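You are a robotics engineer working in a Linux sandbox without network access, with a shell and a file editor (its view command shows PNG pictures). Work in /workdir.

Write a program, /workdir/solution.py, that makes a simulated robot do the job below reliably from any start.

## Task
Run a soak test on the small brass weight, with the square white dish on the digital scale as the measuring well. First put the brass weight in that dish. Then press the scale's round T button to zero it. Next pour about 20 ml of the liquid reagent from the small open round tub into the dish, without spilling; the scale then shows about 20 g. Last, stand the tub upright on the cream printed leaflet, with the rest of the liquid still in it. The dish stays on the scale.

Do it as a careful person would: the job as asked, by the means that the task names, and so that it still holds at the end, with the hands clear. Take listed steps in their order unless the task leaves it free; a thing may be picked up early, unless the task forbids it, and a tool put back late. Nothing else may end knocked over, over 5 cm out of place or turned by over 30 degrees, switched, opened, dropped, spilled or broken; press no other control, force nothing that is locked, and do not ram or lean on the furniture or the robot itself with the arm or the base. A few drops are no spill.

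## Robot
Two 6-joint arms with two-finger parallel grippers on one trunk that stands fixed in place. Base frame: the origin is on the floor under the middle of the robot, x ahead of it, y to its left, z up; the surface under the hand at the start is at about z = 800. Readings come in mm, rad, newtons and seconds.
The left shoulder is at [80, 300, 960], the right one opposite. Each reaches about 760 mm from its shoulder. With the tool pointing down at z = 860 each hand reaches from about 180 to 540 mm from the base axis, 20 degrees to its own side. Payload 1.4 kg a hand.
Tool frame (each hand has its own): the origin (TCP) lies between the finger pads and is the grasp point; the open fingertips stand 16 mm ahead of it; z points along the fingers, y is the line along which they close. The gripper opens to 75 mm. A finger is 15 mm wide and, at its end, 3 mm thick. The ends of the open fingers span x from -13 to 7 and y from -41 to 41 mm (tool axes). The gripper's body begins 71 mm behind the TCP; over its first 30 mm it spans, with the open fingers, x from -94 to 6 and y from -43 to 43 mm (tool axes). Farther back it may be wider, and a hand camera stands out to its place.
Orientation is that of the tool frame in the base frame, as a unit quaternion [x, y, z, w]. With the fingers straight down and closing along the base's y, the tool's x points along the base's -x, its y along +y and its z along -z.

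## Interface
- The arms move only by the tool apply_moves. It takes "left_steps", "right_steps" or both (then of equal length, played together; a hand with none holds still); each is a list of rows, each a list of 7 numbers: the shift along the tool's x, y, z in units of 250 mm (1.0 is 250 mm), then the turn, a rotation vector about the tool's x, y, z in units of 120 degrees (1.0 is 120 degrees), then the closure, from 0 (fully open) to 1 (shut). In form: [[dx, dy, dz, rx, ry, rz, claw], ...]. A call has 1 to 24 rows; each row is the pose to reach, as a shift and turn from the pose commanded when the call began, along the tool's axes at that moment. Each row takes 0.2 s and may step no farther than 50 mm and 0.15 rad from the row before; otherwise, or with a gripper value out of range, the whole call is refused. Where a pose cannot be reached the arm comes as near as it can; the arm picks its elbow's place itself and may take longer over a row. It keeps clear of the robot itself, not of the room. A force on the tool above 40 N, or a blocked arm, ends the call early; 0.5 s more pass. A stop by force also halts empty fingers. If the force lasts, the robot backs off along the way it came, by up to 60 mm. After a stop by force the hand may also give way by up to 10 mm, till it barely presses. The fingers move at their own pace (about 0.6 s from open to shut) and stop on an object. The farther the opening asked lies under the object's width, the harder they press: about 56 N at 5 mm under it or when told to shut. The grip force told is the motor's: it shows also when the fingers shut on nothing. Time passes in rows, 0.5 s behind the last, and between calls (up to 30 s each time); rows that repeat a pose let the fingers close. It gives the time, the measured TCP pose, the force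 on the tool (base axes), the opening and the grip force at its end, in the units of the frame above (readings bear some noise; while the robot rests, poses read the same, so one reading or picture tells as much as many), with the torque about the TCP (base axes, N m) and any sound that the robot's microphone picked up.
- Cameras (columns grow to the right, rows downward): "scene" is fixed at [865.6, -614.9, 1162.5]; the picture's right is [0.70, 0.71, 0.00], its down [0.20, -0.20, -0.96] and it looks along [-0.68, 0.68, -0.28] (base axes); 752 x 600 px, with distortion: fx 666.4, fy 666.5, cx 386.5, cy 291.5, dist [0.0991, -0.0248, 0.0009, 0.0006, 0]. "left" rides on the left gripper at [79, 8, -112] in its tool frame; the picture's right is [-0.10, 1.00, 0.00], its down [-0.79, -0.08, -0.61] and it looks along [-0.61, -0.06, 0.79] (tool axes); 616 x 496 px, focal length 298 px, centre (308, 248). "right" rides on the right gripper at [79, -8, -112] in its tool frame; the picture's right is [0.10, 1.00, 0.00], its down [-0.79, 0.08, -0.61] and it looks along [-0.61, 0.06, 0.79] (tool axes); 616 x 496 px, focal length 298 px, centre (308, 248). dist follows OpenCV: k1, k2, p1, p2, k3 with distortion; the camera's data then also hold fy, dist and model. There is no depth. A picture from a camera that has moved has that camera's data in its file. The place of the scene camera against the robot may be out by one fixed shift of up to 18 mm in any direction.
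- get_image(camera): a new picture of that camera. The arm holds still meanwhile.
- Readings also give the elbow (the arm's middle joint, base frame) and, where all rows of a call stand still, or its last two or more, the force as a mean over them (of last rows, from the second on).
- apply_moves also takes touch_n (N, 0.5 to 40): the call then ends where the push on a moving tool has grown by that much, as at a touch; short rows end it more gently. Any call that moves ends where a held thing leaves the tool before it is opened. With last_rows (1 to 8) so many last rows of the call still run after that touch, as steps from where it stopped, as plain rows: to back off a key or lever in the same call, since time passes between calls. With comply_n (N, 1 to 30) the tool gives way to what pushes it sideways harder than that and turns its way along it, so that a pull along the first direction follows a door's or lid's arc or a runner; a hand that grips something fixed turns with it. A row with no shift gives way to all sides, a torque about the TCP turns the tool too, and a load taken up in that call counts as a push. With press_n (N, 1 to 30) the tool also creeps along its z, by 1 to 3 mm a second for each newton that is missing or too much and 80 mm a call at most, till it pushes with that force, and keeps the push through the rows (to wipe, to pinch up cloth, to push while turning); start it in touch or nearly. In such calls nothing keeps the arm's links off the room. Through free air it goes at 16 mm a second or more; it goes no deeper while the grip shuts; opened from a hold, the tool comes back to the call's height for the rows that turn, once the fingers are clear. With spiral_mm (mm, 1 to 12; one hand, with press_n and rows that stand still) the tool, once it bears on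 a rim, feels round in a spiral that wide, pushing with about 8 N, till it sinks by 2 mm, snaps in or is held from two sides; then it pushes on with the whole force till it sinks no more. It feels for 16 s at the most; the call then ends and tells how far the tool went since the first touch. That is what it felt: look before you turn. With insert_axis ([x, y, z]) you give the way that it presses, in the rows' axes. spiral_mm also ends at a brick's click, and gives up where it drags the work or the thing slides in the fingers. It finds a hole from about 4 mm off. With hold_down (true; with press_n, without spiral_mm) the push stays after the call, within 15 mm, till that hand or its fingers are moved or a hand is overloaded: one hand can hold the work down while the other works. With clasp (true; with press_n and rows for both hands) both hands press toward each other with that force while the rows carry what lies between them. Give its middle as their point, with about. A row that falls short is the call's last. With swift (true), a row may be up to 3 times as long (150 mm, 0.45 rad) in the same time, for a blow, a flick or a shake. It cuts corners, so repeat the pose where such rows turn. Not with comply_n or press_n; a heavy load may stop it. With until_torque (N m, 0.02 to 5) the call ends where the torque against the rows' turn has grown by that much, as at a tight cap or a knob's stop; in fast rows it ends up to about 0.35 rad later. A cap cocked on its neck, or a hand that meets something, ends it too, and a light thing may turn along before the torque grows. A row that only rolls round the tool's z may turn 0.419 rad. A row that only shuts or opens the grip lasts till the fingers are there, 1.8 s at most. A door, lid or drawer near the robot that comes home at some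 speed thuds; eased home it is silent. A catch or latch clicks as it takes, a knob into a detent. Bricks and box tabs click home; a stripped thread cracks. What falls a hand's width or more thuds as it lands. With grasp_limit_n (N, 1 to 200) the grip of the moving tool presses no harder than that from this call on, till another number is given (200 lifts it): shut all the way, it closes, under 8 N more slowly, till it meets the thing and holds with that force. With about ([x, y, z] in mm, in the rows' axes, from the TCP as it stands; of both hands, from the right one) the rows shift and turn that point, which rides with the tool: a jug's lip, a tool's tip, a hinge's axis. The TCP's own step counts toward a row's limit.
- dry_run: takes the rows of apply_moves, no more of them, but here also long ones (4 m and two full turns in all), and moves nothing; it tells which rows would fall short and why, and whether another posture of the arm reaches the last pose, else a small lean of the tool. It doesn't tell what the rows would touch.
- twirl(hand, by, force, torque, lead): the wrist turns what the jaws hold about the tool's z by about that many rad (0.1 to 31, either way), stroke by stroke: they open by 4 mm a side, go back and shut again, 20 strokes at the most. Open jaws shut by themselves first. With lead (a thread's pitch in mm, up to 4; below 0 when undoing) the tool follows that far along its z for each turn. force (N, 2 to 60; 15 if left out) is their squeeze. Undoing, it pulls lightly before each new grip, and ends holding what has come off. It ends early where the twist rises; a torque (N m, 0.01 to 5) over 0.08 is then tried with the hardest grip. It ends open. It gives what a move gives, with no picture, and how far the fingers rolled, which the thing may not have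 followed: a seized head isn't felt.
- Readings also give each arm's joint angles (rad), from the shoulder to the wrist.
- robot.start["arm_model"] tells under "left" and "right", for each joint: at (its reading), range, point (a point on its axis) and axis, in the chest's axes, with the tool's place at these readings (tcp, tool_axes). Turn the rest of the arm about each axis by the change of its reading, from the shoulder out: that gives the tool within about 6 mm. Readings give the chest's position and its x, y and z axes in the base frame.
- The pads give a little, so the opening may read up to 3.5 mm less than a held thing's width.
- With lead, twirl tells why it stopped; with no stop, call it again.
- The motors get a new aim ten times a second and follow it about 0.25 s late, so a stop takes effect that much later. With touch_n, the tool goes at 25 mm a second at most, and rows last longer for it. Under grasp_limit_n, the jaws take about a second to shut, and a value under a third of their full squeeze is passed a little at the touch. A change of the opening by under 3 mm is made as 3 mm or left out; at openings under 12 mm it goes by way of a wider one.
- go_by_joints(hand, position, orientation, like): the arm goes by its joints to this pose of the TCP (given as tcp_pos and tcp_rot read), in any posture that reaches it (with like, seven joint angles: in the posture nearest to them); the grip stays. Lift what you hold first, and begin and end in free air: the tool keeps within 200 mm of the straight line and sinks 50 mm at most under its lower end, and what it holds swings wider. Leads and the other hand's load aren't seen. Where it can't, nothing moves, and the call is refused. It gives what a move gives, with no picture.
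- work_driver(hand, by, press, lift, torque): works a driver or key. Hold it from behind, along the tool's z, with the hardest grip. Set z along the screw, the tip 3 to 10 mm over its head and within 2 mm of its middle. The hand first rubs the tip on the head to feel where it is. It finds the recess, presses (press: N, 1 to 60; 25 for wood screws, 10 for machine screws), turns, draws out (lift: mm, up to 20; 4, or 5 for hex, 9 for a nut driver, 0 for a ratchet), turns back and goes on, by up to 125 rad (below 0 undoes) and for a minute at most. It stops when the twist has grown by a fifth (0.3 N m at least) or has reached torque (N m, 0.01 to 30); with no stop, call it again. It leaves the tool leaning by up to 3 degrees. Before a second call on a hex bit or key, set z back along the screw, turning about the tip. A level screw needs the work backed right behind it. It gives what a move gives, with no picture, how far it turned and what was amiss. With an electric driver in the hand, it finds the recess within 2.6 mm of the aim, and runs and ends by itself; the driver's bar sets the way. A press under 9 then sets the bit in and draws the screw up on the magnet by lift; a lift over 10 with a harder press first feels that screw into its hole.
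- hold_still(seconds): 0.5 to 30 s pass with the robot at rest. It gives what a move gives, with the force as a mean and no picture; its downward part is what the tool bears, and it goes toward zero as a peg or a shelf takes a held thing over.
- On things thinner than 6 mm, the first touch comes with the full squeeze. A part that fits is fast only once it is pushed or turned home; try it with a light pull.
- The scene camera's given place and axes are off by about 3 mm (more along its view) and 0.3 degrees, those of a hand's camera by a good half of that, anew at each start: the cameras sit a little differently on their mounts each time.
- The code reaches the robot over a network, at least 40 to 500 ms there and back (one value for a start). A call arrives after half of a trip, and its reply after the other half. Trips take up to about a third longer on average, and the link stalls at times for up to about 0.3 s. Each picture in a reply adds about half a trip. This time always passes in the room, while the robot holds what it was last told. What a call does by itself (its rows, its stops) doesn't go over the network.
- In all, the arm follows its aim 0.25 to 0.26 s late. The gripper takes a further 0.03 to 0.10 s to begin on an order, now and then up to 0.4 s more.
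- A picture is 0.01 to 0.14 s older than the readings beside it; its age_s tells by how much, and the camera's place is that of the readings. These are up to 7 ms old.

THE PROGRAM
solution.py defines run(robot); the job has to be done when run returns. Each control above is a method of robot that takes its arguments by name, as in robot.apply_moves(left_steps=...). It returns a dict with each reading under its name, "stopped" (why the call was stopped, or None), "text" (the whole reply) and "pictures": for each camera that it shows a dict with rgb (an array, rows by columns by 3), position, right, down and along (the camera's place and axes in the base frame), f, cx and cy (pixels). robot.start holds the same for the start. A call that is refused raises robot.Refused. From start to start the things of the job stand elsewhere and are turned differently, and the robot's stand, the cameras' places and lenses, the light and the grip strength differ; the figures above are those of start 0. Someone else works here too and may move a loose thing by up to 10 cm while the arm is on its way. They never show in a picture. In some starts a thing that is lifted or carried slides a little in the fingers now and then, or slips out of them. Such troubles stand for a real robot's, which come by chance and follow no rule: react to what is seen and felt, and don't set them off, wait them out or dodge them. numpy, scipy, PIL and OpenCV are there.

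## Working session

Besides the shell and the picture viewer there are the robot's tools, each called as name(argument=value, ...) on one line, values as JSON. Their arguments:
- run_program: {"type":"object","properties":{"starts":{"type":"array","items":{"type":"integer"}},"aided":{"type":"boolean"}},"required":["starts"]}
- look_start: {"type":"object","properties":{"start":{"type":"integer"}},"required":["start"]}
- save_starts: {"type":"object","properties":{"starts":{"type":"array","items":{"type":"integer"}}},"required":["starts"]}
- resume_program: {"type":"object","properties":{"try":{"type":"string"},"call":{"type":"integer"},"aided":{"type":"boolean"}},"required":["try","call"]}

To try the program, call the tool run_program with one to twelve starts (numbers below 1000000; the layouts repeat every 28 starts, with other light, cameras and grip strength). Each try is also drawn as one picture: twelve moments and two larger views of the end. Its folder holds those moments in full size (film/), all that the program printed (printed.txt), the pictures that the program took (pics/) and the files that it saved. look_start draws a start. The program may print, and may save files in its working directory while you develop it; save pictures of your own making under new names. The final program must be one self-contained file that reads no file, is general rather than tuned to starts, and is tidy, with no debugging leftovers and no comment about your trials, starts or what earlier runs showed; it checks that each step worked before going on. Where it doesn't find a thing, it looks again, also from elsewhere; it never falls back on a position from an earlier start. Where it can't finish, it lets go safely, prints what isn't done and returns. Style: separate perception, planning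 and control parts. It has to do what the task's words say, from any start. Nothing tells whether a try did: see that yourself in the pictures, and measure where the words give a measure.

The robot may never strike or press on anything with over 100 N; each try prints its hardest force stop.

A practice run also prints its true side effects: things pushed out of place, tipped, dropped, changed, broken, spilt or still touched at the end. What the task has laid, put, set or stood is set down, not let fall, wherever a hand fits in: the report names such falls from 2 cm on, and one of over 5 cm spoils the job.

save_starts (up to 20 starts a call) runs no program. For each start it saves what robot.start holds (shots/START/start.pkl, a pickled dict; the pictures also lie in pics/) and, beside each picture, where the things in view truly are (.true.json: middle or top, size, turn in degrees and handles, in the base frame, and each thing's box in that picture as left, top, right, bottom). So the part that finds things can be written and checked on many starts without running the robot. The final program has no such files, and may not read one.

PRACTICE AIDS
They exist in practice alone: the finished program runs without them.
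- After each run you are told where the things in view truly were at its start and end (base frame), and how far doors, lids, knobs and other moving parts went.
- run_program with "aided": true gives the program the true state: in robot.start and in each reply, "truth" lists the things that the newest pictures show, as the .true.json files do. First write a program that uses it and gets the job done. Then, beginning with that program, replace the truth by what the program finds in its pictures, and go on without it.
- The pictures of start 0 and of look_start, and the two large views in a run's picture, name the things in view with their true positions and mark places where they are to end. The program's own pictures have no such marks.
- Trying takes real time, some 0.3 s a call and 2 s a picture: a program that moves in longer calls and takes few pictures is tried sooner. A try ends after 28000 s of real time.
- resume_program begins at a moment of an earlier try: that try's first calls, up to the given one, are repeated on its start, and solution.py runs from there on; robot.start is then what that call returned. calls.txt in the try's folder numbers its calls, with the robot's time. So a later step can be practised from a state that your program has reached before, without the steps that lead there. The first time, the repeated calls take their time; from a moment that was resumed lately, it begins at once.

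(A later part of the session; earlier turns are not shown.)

```bash
cd /workdir; sed -n 160,180p src/b_percept.py; cat src/c_display.py src/d_plan.py
```

```text
# A fit holds nine values (the camera's twist and the thing's x, y, yaw), what the picture
# tells about them (in information form) and how much of the thing bore it out.
Fit = namedtuple("Fit", "values information evidence share seen")


def fit_outline(view, free, name, values, prior, spread, reaches):
    """Draws the outline of a thing onto the picture's edges, starting from `values`."""
    stiffness = np.linalg.inv(spread)
    for reach in reaches:
        view.correct(values[:6])
        frame = upright(*values[6:])
        outline = outline_of(name, frame.local(view.eye.p))
        seen, normals, offsets, strength = match_edges(view, free, frame, outline, reach)
        if seen.sum() < 20:
            return None
        points = frame.apply(outline[seen, :3])
        jacobian = sensitivity(view, points, normals, view.pivot.p + values[:3], frame.p)
        step = np.zeros(9)
        for _ in range(4):
            miss = offsets - jacobian @ step
def oval(x, y, half_width, half_height):
    return [(x + half_width * np.cos(a), y + half_height * np.sin(a))
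            for a in np.linspace(0, 2 * np.pi, 17)]


# The display's characters: width of the cell and the middle lines of the strokes.
SIX = [(9.3, 12.9), (8.3, 13.5), (6.3, 13.9), (3.4, 12.9), (2.2, 9.2), (2.0, 5.8), (3.2, 2.3),
       (6.1, 1.1), (9.2, 2.1), (10.2, 5.1), (9.1, 7.5), (6.5, 8.4), (3.4, 8.0), (2.4, 5.6)]
GLYPHS = {
    "0": (12.2, [[(6.1, 14), (3.4, 13), (2.4, 9.9), (2.4, 5.1), (3.4, 2), (6.1, 1), (8.8, 2),
                  (9.8, 5.1), (9.8, 9.9), (8.8, 13), (6.1, 14)]]),
    "1": (12.2, [[(2.8, 12.2), (5.9, 13.6), (6.7, 13.7), (6.7, 1.3)], [(3.1, 1.3), (10.2, 1.3)]]),
    "2": (12.2, [[(2.4, 12), (3.4, 13.1), (6, 13.8), (8.6, 13.2), (10, 10.9), (8.5, 8.2),
                  (4.2, 4.6), (2.1, 1.4), (10.2, 1.3)]]),
    "3": (12.2, [[(2.4, 12), (3.5, 13.4), (6, 14.1), (8.9, 13.3), (9.8, 11.2), (8.1, 8.2),
                  (5.7, 7.6), (8.3, 7.1), (10.2, 4.3), (9.1, 1.7), (6, 1), (3.3, 1.8), (2.2, 3.3)]]),
    "4": (12.2, [[(8.6, 1.1), (8.6, 13.8), (7.2, 13.8), (1.4, 5), (1.5, 4.4), (10.7, 4.2)]]),
    "5": (12.2, [[(9, 13.9), (2.8, 13.8), (2.5, 8.2), (4.3, 8.5), (6.8, 8.6), (9.2, 7.6), (10.3, 5),
                  (9.2, 2), (6.1, 1), (3.5, 1.7), (2.2, 2.6)]]),
    "6": (12.2, [SIX]),
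    "7": (12.2, [[(2, 13.9), (10.2, 13.9), (7.3, 8.8), (5.3, 5), (4.6, 1.2)]]),
    "8": (12.2, [oval(6.1, 11.0, 3.7, 2.9), oval(6.1, 4.3, 4.1, 3.3)]),
    "9": (12.2, [[(12.2 - x, 15 - y) for x, y in SIX]]),
    " ": (6.1, []),
    "g": (13.4, [oval(6.2, 5.9, 4.0, 4.6),
                 [(10.6, 10.4), (10.5, 0), (9.4, -2.5), (6.6, -3.4), (4.1, -3), (3, -2.4)]]),
}


class Display:
    """Reads the scale's display by comparing it with every number that it might show."""

    STEP, HALF, SLACK = 0.5, (27.0, 10.5), 2.5
    TEXT_AT, STROKE = (0.5, -4.9), 2.6
    NUMBERS = range(100)

    def __init__(self):
        self.patterns = [self.drawn(f"{number} g") for number in self.NUMBERS]

    def drawn(self, text):
        fine = 4 / self.STEP
        size = [int(2 * half / self.STEP) + 1 for half in self.HALF]
        canvas = np.zeros((4 * size[1], 4 * size[0]), np.uint8)
        origin = np.add(self.HALF, self.TEXT_AT) - [sum(GLYPHS[sign][0] for sign in text) / 2, 0]
        for width, strokes in (GLYPHS[sign] for sign in text):
            lines = [np.round((stroke + origin) * fine + 1.5).astype(np.int32) for stroke in strokes]
            cv2.polylines(canvas, lines, False, 1, int(self.STROKE * fine))
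            origin[0] += width
        return cv2.resize(canvas.astype(np.float32), size, interpolation=cv2.INTER_AREA)

    def read(self, view, scale):
        """The number that a picture shows; None if it is hidden or unclear."""
        frame = Pose(scale.apply([*DISPLAY_AT, 0]), scale.R)
        patch = [frame, np.add(self.HALF, self.SLACK), SCALE_TOP + 0.3, self.STEP]
        if view.plan_view(view.free, *patch)[0][4:-4, 10:-10].mean() < 0.98:
            return None
        green, points = view.plan_view(view.rgb[..., 1].astype(np.float32), *patch)
        pixels = view.project(points[[0, 0, 1], [0, 1, 0]])
        number, likeness, lead = self.match(green, pixels[1:] - pixels[0])
        return number if likeness > 0.85 and lead > 0.3 else None

    def match(self, patch, pixel_steps):
        """The likeliest number, its likeness, and its lead over the next (1 for a perfect copy).

        `pixel_steps` tells how far a column and a row of the patch lead in the picture.
        """
        disc = cv2.getStructuringElement(cv2.MORPH_ELLIPSE, (19, 19))
        ink = cv2.morphologyEx(cv2.GaussianBlur(patch, (0, 0), 0.5), cv2.MORPH_BLACKHAT, disc)
        offsets = np.stack(np.meshgrid(np.arange(-7, 8), np.arange(-7, 8)), -1)
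        blur = np.exp(-0.5 * (norm(offsets @ pixel_steps) / 0.75) ** 2)
        patterns = [cv2.filter2D(pattern, -1, blur / blur.sum()) for pattern in self.patterns]

        def likeness(image, pattern):
            return cv2.matchTemplate(image, pattern, cv2.TM_CCOEFF_NORMED).max()

        scores = np.array([likeness(ink, pattern) for pattern in patterns])
        best, *rivals = np.argsort(-scores)[:5]
        lead = min((scores[best] - scores[rival]) / (1 - likeness(patterns[best], patterns[rival]))
                   for rival in rivals)
        return self.NUMBERS[best], scores[best], lead


# ----------------------------------------------------------------------------- planning

WEIGHT_GRIP = np.array([-2.0, 0.0, 10.5])  # tool point that goes on the weight's middle
TUB_GRIP = np.array([-3.0, 0.0, 2.0])      # tool point that goes on the tub's axis...
TUB_GRIP_HEIGHT = 31.0                     # ...this high above its foot
FINGERTIP = np.array([3.0, 0.0, 16.0])
WEIGHT_OPENING = 40.0
TUB_STANDOFFS = (85.0, 50.0, 0.0)
STEEPEST_POUR = 80 * DEG
CARRY_GAP = 26.0    # room under a carried tub, so that it touches nothing if it slides
ARMS_APART = 135.0  # least distance between the middle lines of the two arms

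# Where the tub's lip hangs, the hand's heading, how far that swings while the tub is tipped,
# and to which side of the heading it is tipped.
Pour = namedtuple("Pour", "spot heading swing aside")


def hand_skin(side, opening):
    """The gripper's points, with more between them so that nothing fits through."""
    return np.vstack([np.unique((part[:, None] + part).reshape(-1, 3) / 2, axis=0)
                      for part in hand_points(side, opening)])


def lowest_gap(points, z):
    return points[:, 2].min() - z


def line_between(start, end, shares):
    twist = start.twist_to(end)
    return [start.twisted(twist * share) for share in shares]


def roomiest(options, enough, what):
    """Of (room, pose) pairs, the first pose with enough room, or else the one with the most."""
    tight = []
    for room, pose in options:
        if room >= enough:
            return pose
        tight.append((room, pose))
    if not tight:
        raise Setback(f"the hand cannot get at {what}")
    return max(tight, key=lambda option: option[0])[1]


def next_tilt_step(tilt, poured):
    """How much farther to tip the tub: briskly till it runs, then by less and less."""
    if poured == 0:
        return (8 if tilt < 20 * DEG else 3) * DEG
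    grams_per_degree = 2.6
    return np.clip(0.7 * (DOSE - 1 - poured) / grams_per_degree, 0.4, 3) * DEG


class Planner:
    """Chooses poses that an arm can reach with room around the hand. Moves nothing."""

    def __init__(self, world):
        self.world, self.chains = world, world.chains

    def joints_for(self, side, pose):
        """Joint readings at which the tool truly has this pose, or None."""
        joints = None
        for _ in range(2):
            joints = self.chains[side].inverse(pose.twisted(-self.world.error(side, joints)))
            if joints is None:
                break
        return joints

    def reaches(self, side, *poses):
        return all(self.joints_for(side, pose) is not None for pose in poses)

    def nearer_side(self, point):
        return sorted(SIDES, key=lambda side: self.chains[side].radius(point))

    # -- keeping clear

    def obstacles(self, points, ignore=()):
        """For each standing thing: how far the points are beside it, and the height of its top."""
        for name, size, top in (("scale", SCALE_SIZE, BUTTON_TOP), ("dish", DISH_SIZE, DISH_RIM),
                                ("tub", None, TABLE_Z + TUB_HEIGHT)):
            if name in self.world.known and name not in ignore:
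                local = abs(self.world.frame(name).local(points)[:, :2])
                yield (norm(local) - TUB_RADIUS if size is None
                       else (local - np.divide(size, 2)).max(1)), top

    def room(self, points, ignore=()):
        """Least distance from the points to the table and to what stands on it."""
        gaps = [np.maximum(beside, points[:, 2] - top).min()
                for beside, top in self.obstacles(points, ignore)]
        return min(gaps + [np.inf if "table" in ignore else lowest_gap(points, TABLE_Z)])

    def spine(self, side, pose):
        """Points along the middle of an arm, from its fingers to its elbow."""
        hand = pose.apply([[0, 0, 0], [-20, 0, -45], [-44, 0, -85], [55, 0, -105],
                           [-70, 0, -166], [-44, 0, -240]])
        shoulder, link = self.chains[side].points[1], 260.0
        span = hand[-1] - shoulder
        rise = np.cross(span, np.cross(UP, span))
        rise *= np.sqrt(max(link ** 2 - span @ span / 4, 0)) / norm(rise)
        return np.vstack([hand, np.linspace(shoulder + span / 2 + rise, hand[-1], 4, False)])

    def arms_gap(self, side, pose, other_pose):
        return norm(self.spine(side, pose)[:, None] - self.spine(other_side(side), other_pose)).min()

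    def route(self, side, start, end, skin, margin, other_pose):
        """Poses to pass on the way to `end`: straight if there is room, else up, across and down."""
        apart = min(ARMS_APART - 20, self.arms_gap(side, start, other_pose) - 10)
        if norm((end.p - start.p)[:2]) < 8:
            margin = min(margin, *(self.room(pose.apply(skin)) - 2 for pose in (start, end)))
        for height in min(start.p[2], end.p[2]) + np.array([0, 10, 20, 30, 45, 60, 80, 100, 130]):
            first, last = (pose.shifted(UP * max(height - pose.p[2], 0)) for pose in (start, end))
            stops = [stop for stop, pose in ((first, start), (last, end)) if stop.p[2] > pose.p[2] + 1]
            if (all(self.room(pose.apply(skin)) >= margin
                    and self.arms_gap(side, pose, other_pose) >= apart
                    for pose in line_between(first, last, np.linspace(0, 1, 20)))
                    and self.reaches(side, *stops)):
                return stops + [end]
        raise Setback(f"there is no free way for the {side} hand")

    def overhead(self, side, inward, radius, height, lean):
        """A pose high over the table, given from the arm's base; its angles are in degrees."""
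        heading = inward * DEG * (1 if side == "right" else -1)
        point = self.chains[side].points[0] + level(heading) * radius
        return tool_pose(np.r_[point[:2], TABLE_Z + height], heading, lean * DEG)

    def rest(self, side):
        return self.overhead(side, -10, 250, 250, 12)

    # -- looking

    def surveys(self, side):
        """Poses that between them show all the table within an arm's reach."""
        return [self.overhead(side, *place) for place in (
            (18, 290, 290, 23), (0, 230, 220, 6), (40, 300, 280, 26),
            (35, 230, 220, 6), (-15, 290, 290, 23), (-30, 230, 220, 6))]

    def viewpoints(self, side, target, distances, elevations, swings=(0,)):
        """Poses whose camera sees the target in the part of its picture that the fingers leave."""
        skin = hand_skin(side, FULL_OPENING)
        for swing, distance, elevation in itertools.product(swings, distances, elevations):
            heading = self.chains[side].azimuth(target) + swing * DEG
            back = UP * np.sin(elevation * DEG) - level(heading) * np.cos(elevation * DEG)
            pose = tool_pose(target + back * distance, heading, (77 - elevation) * DEG,
                             hand_points(side, 0)[3].mean(0))
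            if self.room(pose.apply(skin)) > 30 and self.reaches(side, pose):
                yield pose

    def display_in_sight(self, eye, side, poses):
        """Whether an eye sees the display past the dish, and past an arm in any of these poses."""
        sight = np.linspace(self.world.place("scale", SCALE_TOP, DISPLAY_AT), eye, 25)[1:]
        busy = np.vstack([self.spine(side, pose) for pose in poses])
        return norm(sight[:, None] - busy).min() > 75 and self.room(sight, ("scale", "table")) > 3

    def display_viewpoints(self, side, others):
        """Poses that see the display, and keep off the other arm in any of its poses."""
        target = self.world.place("scale", SCALE_TOP, DISPLAY_AT)
        eye = hand_points(side, 0)[3].mean(0)
        for elevation, swing in itertools.product((38, 30, 48), (50, 30, 65, 10)):
            for pose in self.viewpoints(side, target, (260, 310, 370), [elevation],
                                        [swing if side == "right" else -swing]):
                if (all(self.arms_gap(side, pose, other) > ARMS_APART for other in others)
                        and self.display_in_sight(pose.apply(eye), other_side(side), others)):
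                    yield pose
                    break

    # -- the weight and the button

    def weight_pose(self, side, point, lean, ignore, what):
        """A grip pose for the weight at a point, with room for the open fingers."""
        skin = hand_skin(side, WEIGHT_OPENING)

        def options():
            for swing in (0, 20, -20, 40, -40, 60, -60):
                heading = self.chains[side].azimuth(point) + swing * DEG
                pose = tool_pose(point, heading, lean, WEIGHT_GRIP)
                room = self.room(pose.apply(skin), ignore)
                if room > 2 and self.reaches(side, pose.shifted(UP * 45), pose):
                    yield room, pose

        return roomiest(options(), 12, what)

    def weight_pick(self, side, lean):
        point = self.world.place("weight", 0)
        floor = self.world.floor_at(point)
        ignore = ("table",) if floor == TABLE_Z else ("table", "scale")
        point = point + UP * (floor + WEIGHT_HEIGHT / 2)
        return self.weight_pose(side, point, lean, ignore, "the weight")

    def weight_drop(self, side, lean):
        middle = self.world.place("dish", DISH_FLOOR + WEIGHT_HEIGHT / 2)
        point = middle - level(self.chains[side].azimuth(middle)) * 8
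        return self.weight_pose(side, point, lean, ("scale", "dish"), "the dish")

    def weight_hand(self):
        """The hand and the lean that serve both to take the weight and to set it in the dish."""
        for side in self.nearer_side(self.world.place("weight", 0)):
            for lean in np.arange(15, 51, 5) * DEG:
                with suppress(Setback):
                    self.weight_drop(side, lean - 3 * DEG)
                    self.weight_pick(side, lean)
                    return side, lean
        raise Setback("no hand reaches both the weight and the dish")

    def button_press(self, side):
        point = self.world.place("scale", BUTTON_TOP, BUTTON_AT)
        skin = hand_skin(side, 0)
        for lean, swing in itertools.product(np.arange(15, 51, 5), (0, 25, -25)):
            heading = self.chains[side].azimuth(point) + swing * DEG
            pose = tool_pose(point, heading, lean * DEG, FINGERTIP)
            if (self.room(pose.apply(skin), ("scale",)) > 10
                    and self.reaches(side, pose.shifted(UP * 50), pose)):
                return pose
        raise Setback("the button is out of reach")

    # -- the tub; `hold` is the tool's pose in the frame of the tub's foot

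    def tub_stance(self, side, foot, hold):
        """A frame for the standing tub at which the open hand has room to come and go."""
        skin = hand_skin(side, FULL_OPENING)

        def options():
            for swing in (0, 12, -12, 25, -25, 40, -40):
                tub = Pose(foot, turn(UP * (self.chains[side].azimuth(foot) + swing * DEG)))
                grip = tub.times(hold)
                poses = [grip.shifted(-grip.R[:, 2] * standoff) for standoff in TUB_STANDOFFS]
                room = min(self.room(pose.apply(skin), ("tub", "table")) for pose in poses)
                if room > 3 and self.reaches(side, *poses, grip.shifted(UP * 50)):
                    yield room, tub

        return roomiest(options(), 12, "the tub")

    def leaflet_stance(self, side, hold):
        middle = self.world.place("leaflet", TABLE_Z)
        for nearer in (0, 10, 20, 30, 40):
            with suppress(Setback):
                foot = middle - level(self.chains[side].azimuth(middle)) * nearer
                tub = self.tub_stance(side, foot, hold)
                if self.room(tub.apply(tub_points()), ("tub", "table")) > 8:
                    return tub
        raise Setback("the leaflet is out of reach")

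    def pour_pose(self, side, pour, hold, tilt):
        """The tool's pose with the tub tipped over its lip, as low over the dish as is safe."""
        ready = min(tilt / (38 * DEG), 1)
        heading = pour.heading + pour.swing * ready
        spot = pour.spot - level(pour.heading) * 30 * (1 - ready)
        axes = turn(level(heading + pour.aside + np.pi / 2) * tilt) @ turn(UP * heading)
        lip = level(pour.aside) * TUB_RADIUS + UP * TUB_HEIGHT
        tub = Pose(spot - axes @ lip, axes)
        points = np.vstack([tub.apply(tub_points()),
                            tub.times(hold).apply(hand_skin(side, 2 * TUB_RADIUS))])
        gap = np.interp(ready, (0.5, 1), (CARRY_GAP + 2, 16))
        lift = max([(top + gap - np.maximum(beside - gap, 0) - points[:, 2]).max()
                    for beside, top in self.obstacles(points, ("tub",))] + [0])
        return tub.shifted(UP * lift).times(hold)

    def pour(self, side, hold):
        """A way to tip the tub so that the stream passes ahead of the lower finger."""
        if norm(hold.apply(TUB_GRIP) - UP * TUB_GRIP_HEIGHT) > 13:
            raise Setback("the tub has slid too far in the fingers to pour from")
        dish = self.world.frame("dish")
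        heading = self.chains[side].azimuth(dish.p)
        inward = DEG if side == "right" else -DEG
        for aside, nearer, swing in itertools.product((62, 70, 78, 86), (5, 16, 27), (15, 30, 0)):
            spot = dish.p - level(heading) * nearer - level(heading + inward * (swing + aside)) * 5
            spot = dish.apply(np.clip(dish.local(spot), -22, 22)) + UP * (DISH_RIM + 25)
            pour = Pour(spot, heading, inward * swing, inward * aside)
            if all(self.reaches(side, self.pour_pose(side, pour, hold, share * STEEPEST_POUR))
                   for share in (0.5, 1, 0.75, 0.25, 0)):
                return pour
        raise Setback("the hand cannot tip the tub over the dish")

    def tub_hand(self, to_pour):
        """The hand and the hold for the tub; if possible one that reaches all with some to spare."""
        foot = self.world.place("tub", TABLE_Z)
        uses = [[self.leaflet_stance, self.pour], [self.pour]] if to_pour else [[self.leaflet_stance]]
        sides = self.nearer_side(self.world.place("leaflet", 0))
        for spare, plans, side, lean in itertools.product((9, 0), uses, sides, (55, 50, 44)):
            hold = tool_pose(UP * TUB_GRIP_HEIGHT, 0, lean * DEG, TUB_GRIP)
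            with suppress(Setback):
                self.tub_stance(side, foot, hold)
                for plan in plans:
                    plan(side, hold.shifted([spare, 0, 0]))
                return side, hold
        raise Setback("no hand can take the tub and go on with it")
```

```bash
cd /workdir; cat src/e_control.py src/z_debug.py; cat dev/show.sh
```

```text
# ----------------------------------------------------------------------------- control

class Held(namedtuple("Held", "name width shape home hold")):
    """A thing in the fingers, and their opening on it.

    `shape` is points on it in the frame of its foot, `home` is that frame where the thing
    was taken, and `hold` is the tool's pose in that frame.
    """

    @property
    def points(self):
        return self.hold.local(self.shape)


class Arm:
    """Moves one hand to true poses, in spite of its soft joints and their friction."""

    FRICTION = np.array([3, 9, 7, 4, 3, 3]) * 1e-3  # about how far a joint trails its command

    def __init__(self, rig, side):
        self.rig, self.side, self.chain = rig, side, rig.world.chains[side]
        self.aim = self.read
        self.opening = FULL_OPENING
        self.trend = np.zeros(6)  # the way that each joint was last driven
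        self.friction = self.FRICTION
        self.held = None

    def reading(self, name):
        return self.rig.readings[f"{self.side}_{name}"]

    @property
    def read(self):
        return Pose(np.array(self.reading("tcp_pos")),
                    Rotation.from_quat(self.reading("tcp_rot")).as_matrix())

    @property
    def joints(self):
        return np.array(self.reading("joint angles"))[Chain.JOINTS]

    @property
    def width(self):
        return self.reading("width")

    @property
    def pose(self):
        """Where the tool truly is, as far as the pictures have told."""
        return self.read.twisted(self.rig.world.error(self.side))

    @property
    def skin(self):
        skin = hand_skin(self.side, max(self.opening, self.width))
        return np.vstack([skin, self.held.points]) if self.held else skin

    def send(self, aims, **options):
        """Plays a list of commanded poses."""
        claw = 1 - self.opening / FULL_OPENING
        rows = [[*(self.aim.local(aim.p) / 250).tolist(),
                 *(turn_of(self.aim.R.T @ aim.R) / (120 * DEG)).tolist(), claw] for aim in aims]
        self.rig.call("apply_moves", **{self.side + "_steps": rows}, **options)
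        stopped = self.rig.readings["stopped"]
        self.aim = self.read if stopped else aims[-1]
        self.check_held(stopped and "left the tool" in stopped)
        if stopped:
            raise Setback(stopped)

    def check_held(self, lost=False):
        if self.held and (lost or self.width < 0.6 * self.held.width):
            name, self.held = self.held.name, None
            raise Setback(f"the {name} has slipped out of the fingers")

    def steer(self, end, pace):
        """Leads the command straight to `end`, easing in and out, at about `pace` mm a row."""
        twist = self.aim.twist_to(end)
        length = max(norm(twist[:3]), 330 * norm(twist[3:]))
        count = int(max(min(length / pace + 1, 22), length / 30) + 1)
        shares = (1 - np.cos(np.pi * np.arange(1, count + 1) / count)) / 2
        aims = line_between(self.aim, end, shares) + [end] * int(length > 60)
        for first in range(0, len(aims), 24):
            self.send(aims[first:first + 24])

    def move(self, target, pace=30.0, slack=30.0):
        """Straight to the target, with the command set ahead by what each joint will trail."""
        joints = self.rig.planner.joints_for(self.side, target)
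        read = target.twisted(-self.rig.world.error(self.side, joints))
        jacobian = self.chain.forward(self.joints)[1]
        lag = self.chain.joint_step(jacobian, self.read.twist_to(self.aim))
        if joints is not None and norm(joints - self.joints) > 0.15:
            jacobian = self.chain.forward(joints)[1]
        way = self.chain.joint_step(jacobian, self.read.twist_to(read))
        trend = np.where(abs(way) > 0.003, np.sign(way), self.trend)
        lag, self.trend = lag + self.friction * (trend - self.trend), trend
        self.steer(read.twisted(jacobian @ np.clip(lag, -0.05, 0.05)), pace)
        if norm(self.pose.p - target.p) > slack:
            raise Setback(f"the {self.side} hand has not got where it was sent")

    def travel(self, target, pace=30.0, margin=20.0):
        """To the target, clear of the things on the table and of the other arm."""
        other = self.rig.arms[other_side(self.side)]
        for stop in self.rig.planner.route(self.side, self.pose, target, self.skin, margin, other.pose):
            self.move(stop, pace)

    def settle(self, target, tolerance=1.5):
        """Works off what a move has left over, sideways above all; gives the distance that remains."""
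        for _ in range(4):
            twist = self.pose.twist_to(target)
            if norm(twist[:3] * [1, 1, 0.4]) < tolerance and norm(twist[3:]) < 1.5 * DEG:
                break
            trend = self.trend
            self.move(target, 8)
            short = self.chain.joint_step(self.chain.forward(self.joints)[1], self.pose.twist_to(target))
            self.friction = np.clip(self.friction + 0.2 * short * (self.trend - trend),
                                    0.3 * self.FRICTION, 1.6 * self.FRICTION)
        return norm(self.pose.p - target.p)

    def lower_onto(self, gap, overtravel=10.0):
        """Goes down onto something believed to lie `gap` below, and gives what was left of that.

        The joints' friction swamps a light force, so the touch is told by the hand staying
        behind its command; the soft arm then presses with a few newtons, which are taken off.
        """
        start = self.pose
        for depth in gap + overtravel + np.array([0, 6, 12]):
            self.move(start.shifted(-UP * depth), 3, slack=np.inf)
            behind = depth - (start.p[2] - self.pose.p[2])
            if behind > overtravel - 4:
                left = gap - (start.p[2] - self.pose.p[2])
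                self.steer(self.aim.shifted(UP * (behind - 2)), 8)
                return left
        raise Setback(f"the {self.side} hand met nothing below it")

    def set_opening(self, opening):
        self.opening = opening
        self.send([self.aim])

    def grip(self, name, widths, shape, foot):
        """Shuts the fingers on a thing that stands at `foot`, and checks its width."""
        self.opening = 0.0
        self.send([self.aim], grasp_limit_n=GRIP_FORCE)
        self.rig.wait(0.5)
        if not widths[0] < self.width < widths[1]:
            raise Setback(f"the {name} is not in the fingers, which read {self.width} mm")
        home = Pose(foot, turn(UP * heading_of(self.pose.R[:, 2])))
        self.held = Held(name, self.width, shape, home, home.inverse().times(self.pose))
        self.rig.world.known.discard(name)

    def set_down(self, floor, doubt=12.0, lift_tips=False):
        """Lowers what the hand holds onto the face below it, lets go and draws back."""
        held = self.held
        if self.lower_onto(lowest_gap(self.pose.apply(self.skin), floor)) > doubt:
            raise Setback(f"the {held.name} has met something on its way down")
        if lift_tips:  # so that they drag nothing along as they open
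            self.move(self.pose.shifted(UP * 1.5), 3)
        self.rig.world.put(held.name, np.r_[self.pose.times(held.hold.inverse()).p[:2], 0])
        self.held = None
        self.set_opening(min(held.width + 14, FULL_OPENING))
        self.move(self.pose.shifted(-self.pose.R[:, 2] * max(held.width + 20, 45)), 8)


class Rig:
    """The robot with its latest readings, both arms, and what is known of the table."""

    def __init__(self, robot):
        self.robot, self.readings = robot, robot.start
        self.world = World({side: Chain(robot.start, side) for side in SIDES})
        self.planner = Planner(self.world)
        self.arms = {side: Arm(self, side) for side in SIDES}
        self.scene_eye = np.array(robot.start["pictures"]["scene"]["position"])
        self.mounts = {side: self.arms[side].read.local(robot.start["pictures"][side]["position"])
                       for side in SIDES}

    def call(self, control, **arguments):
        try:
            self.readings = getattr(self.robot, control)(**arguments)
        except self.robot.Refused as refusal:
            raise Setback(f"{control} was refused: {refusal}")
        for side, arm in self.arms.items():
            self.world.arm_moved(side, arm.joints)

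    def wait(self, seconds):
        self.call("hold_still", seconds=seconds)
        for arm in self.arms.values():
            arm.check_held()

    def view(self, camera, blank_held=True):
        """A new picture, taken at rest, with the hands and what they hold blanked out."""
        own = self.arms.get(camera)
        for _ in range(4):
            picture = self.robot.get_image(camera=camera)["pictures"][camera]
            if not own or norm(own.read.local(picture["position"]) - self.mounts[camera]) < 1.6:
                break
            self.wait(0.5)
        view = View(camera, picture, own and own.read)
        view.correct(self.world.error(camera))
        for side, arm in self.arms.items():
            for part in hand_points(side, arm.width)[:3 if arm is own else 4]:
                view.cover(view.free, arm.pose.apply(part), 5)
            if arm.held and blank_held:
                view.cover(view.free, arm.pose.apply(arm.held.points), 9)
        return view

    def look(self, camera, *names):
        """Takes a picture and gives those of the named things that it shows."""
        view = self.view(camera)
        held = [arm.held.name for arm in self.arms.values() if arm.held]
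        return {name for name in names if name not in held and self.world.locate(view, name)}




# ---- development only
import pickle as _pk, traceback as _tb, time as _tm, builtins as _bi
np.set_printoptions(suppress=True, linewidth=200, precision=1)
_LOG = []; _F = open('debug.txt', 'w'); _J = {}
def _d(*a): _bi.print(*a, file=_F, flush=True)
def print(*a): _d('PRINT', *a); _bi.print(*a)
def _wrap(cls, name, after):
    f = getattr(cls, name)
    def g(self, *a, **k):
        r = f(self, *a, **k); after(self, r, *a, **k); return r
    setattr(cls, name, g)
def _mv(s, r, target, *a, **k):
    t = s.pose.twist_to(target); _d('%.1f' % s.rig.readings['clock'], 'move', s.side, target.p, 'left', t[:3], t[3:] / DEG, 'w', s.width, 'q3 %.2f' % s.joints[2], 'F', s.reading('force'))
_wrap(Arm, 'move', _mv)
_wrap(Arm, 'lower_onto', lambda s, r, *a, **k: _d('   lower', np.array(a), 'left %.1f' % r, s.reading('force')))
_wrap(Arm, 'grip', lambda s, r, *a, **k: _d('   grip', s.width, s.reading('finger_force')))
def _ti(s, r, view, name, fit): _d('   saw', view.camera, name, '%.2f/%.2f' % (fit.share, fit.seen), s.frame(name).p[:2], 'err', s.error(view.camera)[:3], s.error(view.camera)[3:] / DEG)
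_wrap(World, 'take_in', _ti)
def _rd(s, r, patch, steps):
    _d('   read', r[0], '%.2f %.2f' % r[1:]); _LOG.append(('ink', '?', r, None))
_wrap(Display, 'match', _rd)
def _vw(s, r, cam, **k):
    _d('  view', cam, len(_LOG)); _LOG.append(('view', cam, {k: v for k, v in s.readings.items() if k not in ('pictures', 'text')}, dict(s.world.__dict__, mean=s.world.mean.copy(), cov=s.world.cov.copy(), known=set(s.world.known), joints=dict(s.world.joints), chains=None), cv2.imencode('.png', r.rgb)[1], cv2.imencode('.png', r.free)[1], tuple(r.pivot), tuple(r.mount), r.focal, r.centre, r.lens))
_wrap(Rig, 'view', _vw)
def _cl(s, r, control, **k):
    if s.readings.get('stopped'): _d('   STOP', s.readings['stopped'][:150])
    if s.readings.get('sound'): _d('   SOUND', s.readings['sound'])
_wrap(Rig, 'call', _cl)
def _sh(s, r, arm): _d('   hold', r.p, turn_of(r.R @ tool_pose(UP, 0, 55 * DEG).R.T) / DEG, '%.2f' % _J.get('share', 0))
_fo = fit_outline
def fit_outline(*a):
    r = _fo(*a); _J['share'] = r.share if r else 0; return r
_wrap(Job, 'see_hold', _sh)
_wrap(Planner, 'pour', lambda s, r, *a: _d('   pour', r and (r.spot, r.swing / DEG, r.aside / DEG)))
_wrap(Planner, 'weight_hand', lambda s, r, *a: _d('   weight hand', r[0], r[1] / DEG))
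_nts = next_tilt_step
def next_tilt_step(tilt, poured, *a): _d('   TILT %.1f' % (tilt / DEG), poured); return _nts(tilt, poured, *a)
def run(robot):
    try: Job(robot).run()
    except Exception: _d(_tb.format_exc()); print(_tb.format_exc()[-600:])
    _pk.dump((_LOG, {k: v for k, v in robot.start.items() if k != 'pictures'}), open('log.pkl', 'wb'))
#!/bin/sh
# show.sh RUN [from to]: condensed debug log
f=$(ls -d /workdir/runs/*$1* | tail -1)/debug.txt
grep -v "view " $f | sed -e 's/  */ /g' -e 's/\[ /[/g' -e 's/ \]/]/g' -e 's/ err .*//' | sed -n "${2:-1},${3:-9999}p" | cut -c1-140
```

```bash
cd /workdir; cat src/f_task.py
```

```text
# ----------------------------------------------------------------------------- task

class Job:
    """The four steps; each checks its own result and is tried again after a setback."""

    TRIES = 12
    LANDMARKS = ("scale", "dish", "leaflet", "tub")

    def __init__(self, robot):
        self.rig = Rig(robot)
        self.world, self.planner, self.arms = self.rig.world, self.rig.planner, self.rig.arms
        self.display = Display()
        self.lookouts_failed = 0  # how often the display was lost from sight while pouring
        self.tilt = 0.0           # how far the tub has been tipped so far
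        self.poured = 0

    # -- sharing the room between the arms

    @property
    def carrier(self):
        return next((arm for arm in self.arms.values() if arm.held), None)

    def park(self, side):
        arm, rest = self.arms[side], self.planner.rest(side)
        if not arm.held and norm(arm.pose.p - rest.p) > 40:
            arm.travel(rest)

    def use(self, side):
        """Gives an arm, with the other one out of its way."""
        self.park(other_side(side))
        return self.arms[side]

    # -- finding and reading

    def survey(self):
        self.rig.look("scene", *World.THINGS)
        for arm in self.arms.values():
            arm.move(arm.pose.shifted(UP * max(TABLE_Z + 150 - arm.pose.p[2], 0)))
        for side in SIDES:
            self.arms[side].travel(self.planner.surveys(side)[0])
            self.rig.look(side, "leaflet", *World.THINGS)
        for name in World.THINGS:
            self.find(name)

    def sees(self, camera, name):
        """Looks for a thing, after the landmarks that tell where the camera truly is."""
        return name in self.rig.look(camera, *dict.fromkeys((*self.LANDMARKS, name)))

    def find(self, name):
        """Makes sure that a thing's place is known, searching from place to place if it is not."""
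        if name in self.world.known or self.sees("scene", name):
            return
        for side in SIDES:
            if not self.arms[side].held:
                for pose in self.planner.surveys(side):
                    with suppress(Setback):
                        self.use(side).travel(pose)
                        if self.sees(side, name):
                            return
                self.park(side)
        if not self.sees("scene", name):
            raise Setback(f"the {name} is nowhere to be seen")

    def confirm(self, side, name):
        """Sees a thing with this hand's camera; one that is gone from its place is sought anew."""
        distances = (230, 280, 340) if name in ("weight", "tub") else (310, 260, 360)
        for _ in range(2):
            self.find(name)
            for swings in ((0, 20, -20), (30, -30)):
                poses = self.planner.viewpoints(side, self.world.place(name, SCALE_TOP), distances,
                                                (55, 45, 65, 36, 74), swings)
                for pose in itertools.islice(poses, 1):
                    self.use(side).travel(pose)
                    if self.sees(side, name):
                        return
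            self.world.known.discard(name)
        raise Setback(f"the {side} camera does not find the {name}")

    def check_below(self, name, cameras):
        """Makes sure, by any of these cameras, that the goal of a carried thing is still there."""
        if not any(name in self.rig.look(camera, *dict.fromkeys(("scale", name))) for camera in cameras):
            self.world.known.discard(name)
            raise Setback(f"the {name} is not under the hand")

    def lookouts(self, side, others):
        """Cameras that may see the scale, in turn: the scene's, and this hand's from several places.

        `others` are the poses that the other hand has or will have meanwhile.
        """
        places = list(itertools.islice(self.planner.display_viewpoints(side, others), 5))
        clear = self.planner.display_in_sight(self.rig.scene_eye, other_side(side), others)
        places.insert(0 if clear else 2, None)
        first = self.lookouts_failed % len(places)
        for pose in places[first:] + places[:first]:
            if pose:
                self.arms[side].travel(pose)
            else:
                self.park(side)
            yield side if pose else "scene"

    def grams(self, camera):
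        """What the display shows to a camera; None if it is hidden or unclear."""
        view = self.rig.view(camera)
        self.world.locate(view, "scale", all_over=False)
        return self.display.read(view, self.world.frame("scale"))

    def read_display(self, cameras):
        """What the display shows, and the first of these cameras that can read it."""
        for camera in cameras:
            shown = self.grams(camera)
            if shown is not None:
                return shown, camera
        raise Setback("the display cannot be read")

    # -- the weight

    def weight_in_dish(self):
        return self.world.floor_at(self.world.place("weight", 0)) == DISH_FLOOR

    def take_weight(self, side, lean):
        arm = self.use(side)
        arm.set_opening(WEIGHT_OPENING)

        def hover(height):
            return self.planner.weight_pick(side, lean).shifted(UP * height)

        def see_weight():
            expected = self.world.place("weight", 0)
            if not self.rig.look(side, "weight") or norm(self.world.place("weight", 0) - expected) > 12:
                raise Setback("the weight is not where it was")

        for height in (45, 14):
            arm.travel(hover(height), margin=12)
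            see_weight()
        floor = self.world.floor_at(self.world.place("weight", 0))
        for _ in range(3):
            arm.settle(hover(10))
            left = arm.lower_onto(lowest_gap(arm.pose.apply(arm.skin), floor), 8)
            if left > 9:
                raise Setback("the fingers met something above the table")
            self.world.felt(side, arm.pose.R @ FINGERTIP, left)
            see_weight()
            if norm((self.world.place("weight", 0) - arm.pose.apply(WEIGHT_GRIP))[:2]) < 3.5:
                break
        else:
            raise Setback("the fingers do not come down round the weight")
        arm.grip("weight", (6, 17), weight_points(), self.world.place("weight", floor))
        arm.move(arm.pose.shifted(UP * 22), 6)

    def weight_step(self):
        if not self.carrier:
            self.find("weight")
            side = self.planner.nearer_side(self.world.place("weight", 0))[0]
            self.confirm(side, "dish")
            self.confirm(side, "weight")
            if self.weight_in_dish():
                return
            self.take_weight(*self.planner.weight_hand())
        arm = self.carrier
        lean = np.arccos(-arm.held.hold.R[2, 2])

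        def hover(height):
            return self.planner.weight_drop(arm.side, lean).shifted(UP * height)

        self.find("dish")
        arm.travel(hover(36), 15, margin=12)
        self.check_below("dish", (arm.side, "scene"))
        arm.settle(hover(36), 4)
        arm.move(hover(12), 6)
        arm.set_down(DISH_FLOOR, lift_tips=True)
        self.confirm(arm.side, "weight")
        if not self.weight_in_dish():
            raise Setback("the weight is not in the dish")

    # -- the button

    def zero_step(self):
        self.find("scale")
        side = self.planner.nearer_side(self.world.place("scale", 0, BUTTON_AT))[0]
        arm, other = self.use(side), self.arms[other_side(side)]
        arm.set_opening(0.0)
        for overtravel in (15, 22, 30):
            self.confirm(side, "scale")
            for height in (45, 14):
                arm.travel(self.planner.button_press(side).shifted(UP * height), margin=12)
                self.rig.look(side, "scale", "dish")
            arm.settle(self.planner.button_press(side).shifted(UP * 12), 2)
            arm.lower_onto(arm.pose.apply(FINGERTIP)[2] - BUTTON_TOP, overtravel)
            arm.move(arm.pose.shifted(UP * 40))
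            shown, _ = self.read_display(self.lookouts(side, [other.pose]))
            if shown == 0:
                return
        raise Setback(f"the scale shows {shown} g after its button was pressed")

    # -- the tub

    def take_tub(self, to_pour):
        for name in ("tub", "leaflet", "dish"):
            self.find(name)
        side, hold = self.planner.tub_hand(to_pour)
        if to_pour:
            self.confirm(side, "dish")
        self.confirm(side, "tub")
        side, hold = self.planner.tub_hand(to_pour)
        arm = self.use(side)
        arm.set_opening(FULL_OPENING)

        def approach(standoff):
            grip = self.planner.tub_stance(side, self.world.place("tub", TABLE_Z), hold).times(hold)
            return grip.shifted(-grip.R[:, 2] * standoff)

        for standoff in TUB_STANDOFFS:
            if standoff == TUB_STANDOFFS[0]:
                arm.travel(approach(standoff))
            else:
                arm.move(approach(standoff), 7)
            expected = self.world.place("tub", 0)
            if ("tub" not in self.rig.look(side, "scale", "leaflet", "tub")
                    or norm(self.world.place("tub", 0) - expected) > 10):
                raise Setback("the tub is not where it was")
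            if arm.settle(approach(standoff)) > 6:
                raise Setback("the hand does not get in line with the tub")
        arm.grip("tub", (58, 69), tub_points(), self.world.place("tub", TABLE_Z))
        arm.move(arm.pose.shifted(UP * 36), 4)

    def see_hold(self, arm):
        """Sees how the tub sits in the fingers now."""
        hold = seen_hold(self.rig.view(arm.side, blank_held=False), arm.held.hold)
        if not hold:
            raise Setback("the tub cannot be made out in the fingers")
        arm.held = arm.held._replace(hold=hold)
        return hold

    def bring_to_dish(self, arm):
        """Holds the tub ready over the dish, and gives the tool's pose for any tilt."""
        hold = self.see_hold(arm)
        pose_at = partial(self.planner.pour_pose, arm.side, self.planner.pour(arm.side, hold), hold)
        arm.travel(pose_at(0), 8, CARRY_GAP)
        return pose_at

    def pour_step(self):
        if not self.carrier:
            self.take_tub(to_pour=True)
        self.find("dish")
        arm = self.use(self.carrier.side)
        pose_at = self.bring_to_dish(arm)
        lookouts = partial(self.lookouts, other_side(arm.side), [pose_at(tilt) for tilt in (0, 0.7, 1.1)])
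        self.check_below("dish", itertools.chain([arm.side], lookouts()))
        shown, reader = self.read_display(lookouts())
        if shown and not self.tilt:
            raise Setback(f"the scale shows {shown} g before anything is poured")
        self.poured, self.tilt = shown, max(self.tilt - 8 * DEG, 0)
        pose_at = self.bring_to_dish(arm)
        arm.settle(pose_at(0), 4)
        try:
            self.tip_out(arm, pose_at, reader)
        finally:
            for tilt in np.arange(self.tilt - 20 * DEG, -20 * DEG, -20 * DEG):
                arm.move(pose_at(max(tilt, 0)), 20)
        self.rig.wait(1.0)
        self.poured, _ = self.read_display([reader])
        if self.poured < DOSE - 2:
            raise Setback(f"only {self.poured} g are in the dish")

    def tip_out(self, arm, pose_at, reader):
        """Tips the tub step by step till the display shows the dose."""
        hold = arm.held.hold
        for tilt in np.arange(self.tilt, 0, -20 * DEG)[::-1]:
            arm.move(pose_at(tilt), 8)
        while self.poured < DOSE:
            slide = hold.twist_to(self.see_hold(arm))
            if norm(slide[:3]) > 6 or norm(slide[3:]) > 8 * DEG:
                raise Setback("the tub has slid in the fingers")
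            tilt = self.tilt + next_tilt_step(self.tilt, self.poured)
            if tilt > STEEPEST_POUR + 8 * DEG or not self.planner.reaches(arm.side, pose_at(tilt)):
                raise Setback(f"the tub tips no farther, with {self.poured} g poured")
            step, self.tilt = pose_at(self.tilt).twist_to(pose_at(tilt)), tilt
            if self.poured:
                arm.steer(arm.aim.twisted(step), 5)  # uncorrected, so that no joint turns back
            else:
                arm.move(pose_at(tilt), 8)
            self.watch_flow(reader)

    def watch_flow(self, reader):
        """Waits till the display stands still or shows the dose."""
        for _ in range(12):
            self.rig.wait(1.5 if self.poured else 0.5)
            shown = self.grams(reader)
            if shown is None or not self.poured - 1 <= shown <= self.poured + 20:
                self.lookouts_failed += 1
                raise Setback("the display cannot be followed")
            steady, self.poured = shown == self.poured, shown
            if steady or shown >= DOSE:
                return

    def tub_on_leaflet(self):
        off = self.world.frame("leaflet").local(self.world.place("tub", 0))[:2]
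        return (abs(off) + TUB_FOOT_RADIUS < np.divide(LEAFLET_SIZE, 2)).all()

    def leaflet_step(self):
        if not self.carrier:
            self.take_tub(to_pour=False)
        self.find("leaflet")
        arm = self.use(self.carrier.side)

        def hover(height):
            hold = self.see_hold(arm)
            return self.planner.leaflet_stance(arm.side, hold).shifted(UP * height).times(hold)

        arm.travel(hover(45), 8, CARRY_GAP)
        self.check_below("leaflet", (arm.side, "scene"))
        arm.travel(hover(30), 8, CARRY_GAP)
        arm.settle(hover(12), 4)
        arm.set_down(TABLE_Z)
        self.confirm(arm.side, "tub")
        if not self.tub_on_leaflet():
            raise Setback("the tub does not stand on the leaflet")

    # -- the whole

    def clear_hands(self):
        """Lifts the empty hands off the table and parks them."""
        for side, arm in self.arms.items():
            if not arm.held and arm.pose.p[2] < TABLE_Z + 110:
                if arm.opening == 0 and arm.width > 3:
                    arm.set_opening(min(arm.width + 20, FULL_OPENING))
                arm.move(arm.pose.shifted(UP * 70), 10, slack=np.inf)
            self.park(side)

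    def put_back(self):
        """Sets what is still held down where it was taken."""
        arm = self.carrier
        if arm:
            floor = arm.held.home.p[2]
            above = arm.held.home.shifted(UP * 30).times(arm.held.hold)
            if norm((above.p - arm.pose.p)[:2]) > 15:
                arm.travel(above, 8, CARRY_GAP)
            arm.set_down(floor, doubt=np.inf)

    def let_go(self):
        self.put_back()
        self.clear_hands()

    def attempt(self, name, step):
        """Tries a step till it works; after the same setback twice, with a fresh grip."""
        setbacks = []
        while len(setbacks) < self.TRIES:
            try:
                if setbacks:
                    self.clear_hands()
                if len(setbacks) > 1 and setbacks[-1] == setbacks[-2]:
                    self.put_back()
                step()
                return True
            except Setback as setback:
                setbacks.append(str(setback))
                print(f"Trying to {name}: {setback}.")
        return False

    def run(self):
        steps = [("find the things", self.survey),
                 ("put the weight in the dish", self.weight_step),
                 ("zero the scale", self.zero_step),
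                 (f"pour {DOSE} g into the dish", self.pour_step),
                 ("stand the tub on the leaflet", self.leaflet_step)]
        while steps and self.attempt(*steps[0]):
            steps.pop(0)
        undone = [name for name, _ in steps]
        if not self.attempt("clear the hands", self.let_go):
            undone.append("clear the hands")
        if undone:
            print("Not done:", "; ".join(undone) + ".")
        else:
            print(f"Done; the scale shows {self.poured} g.")


def run(robot):
    Job(robot).run()
```

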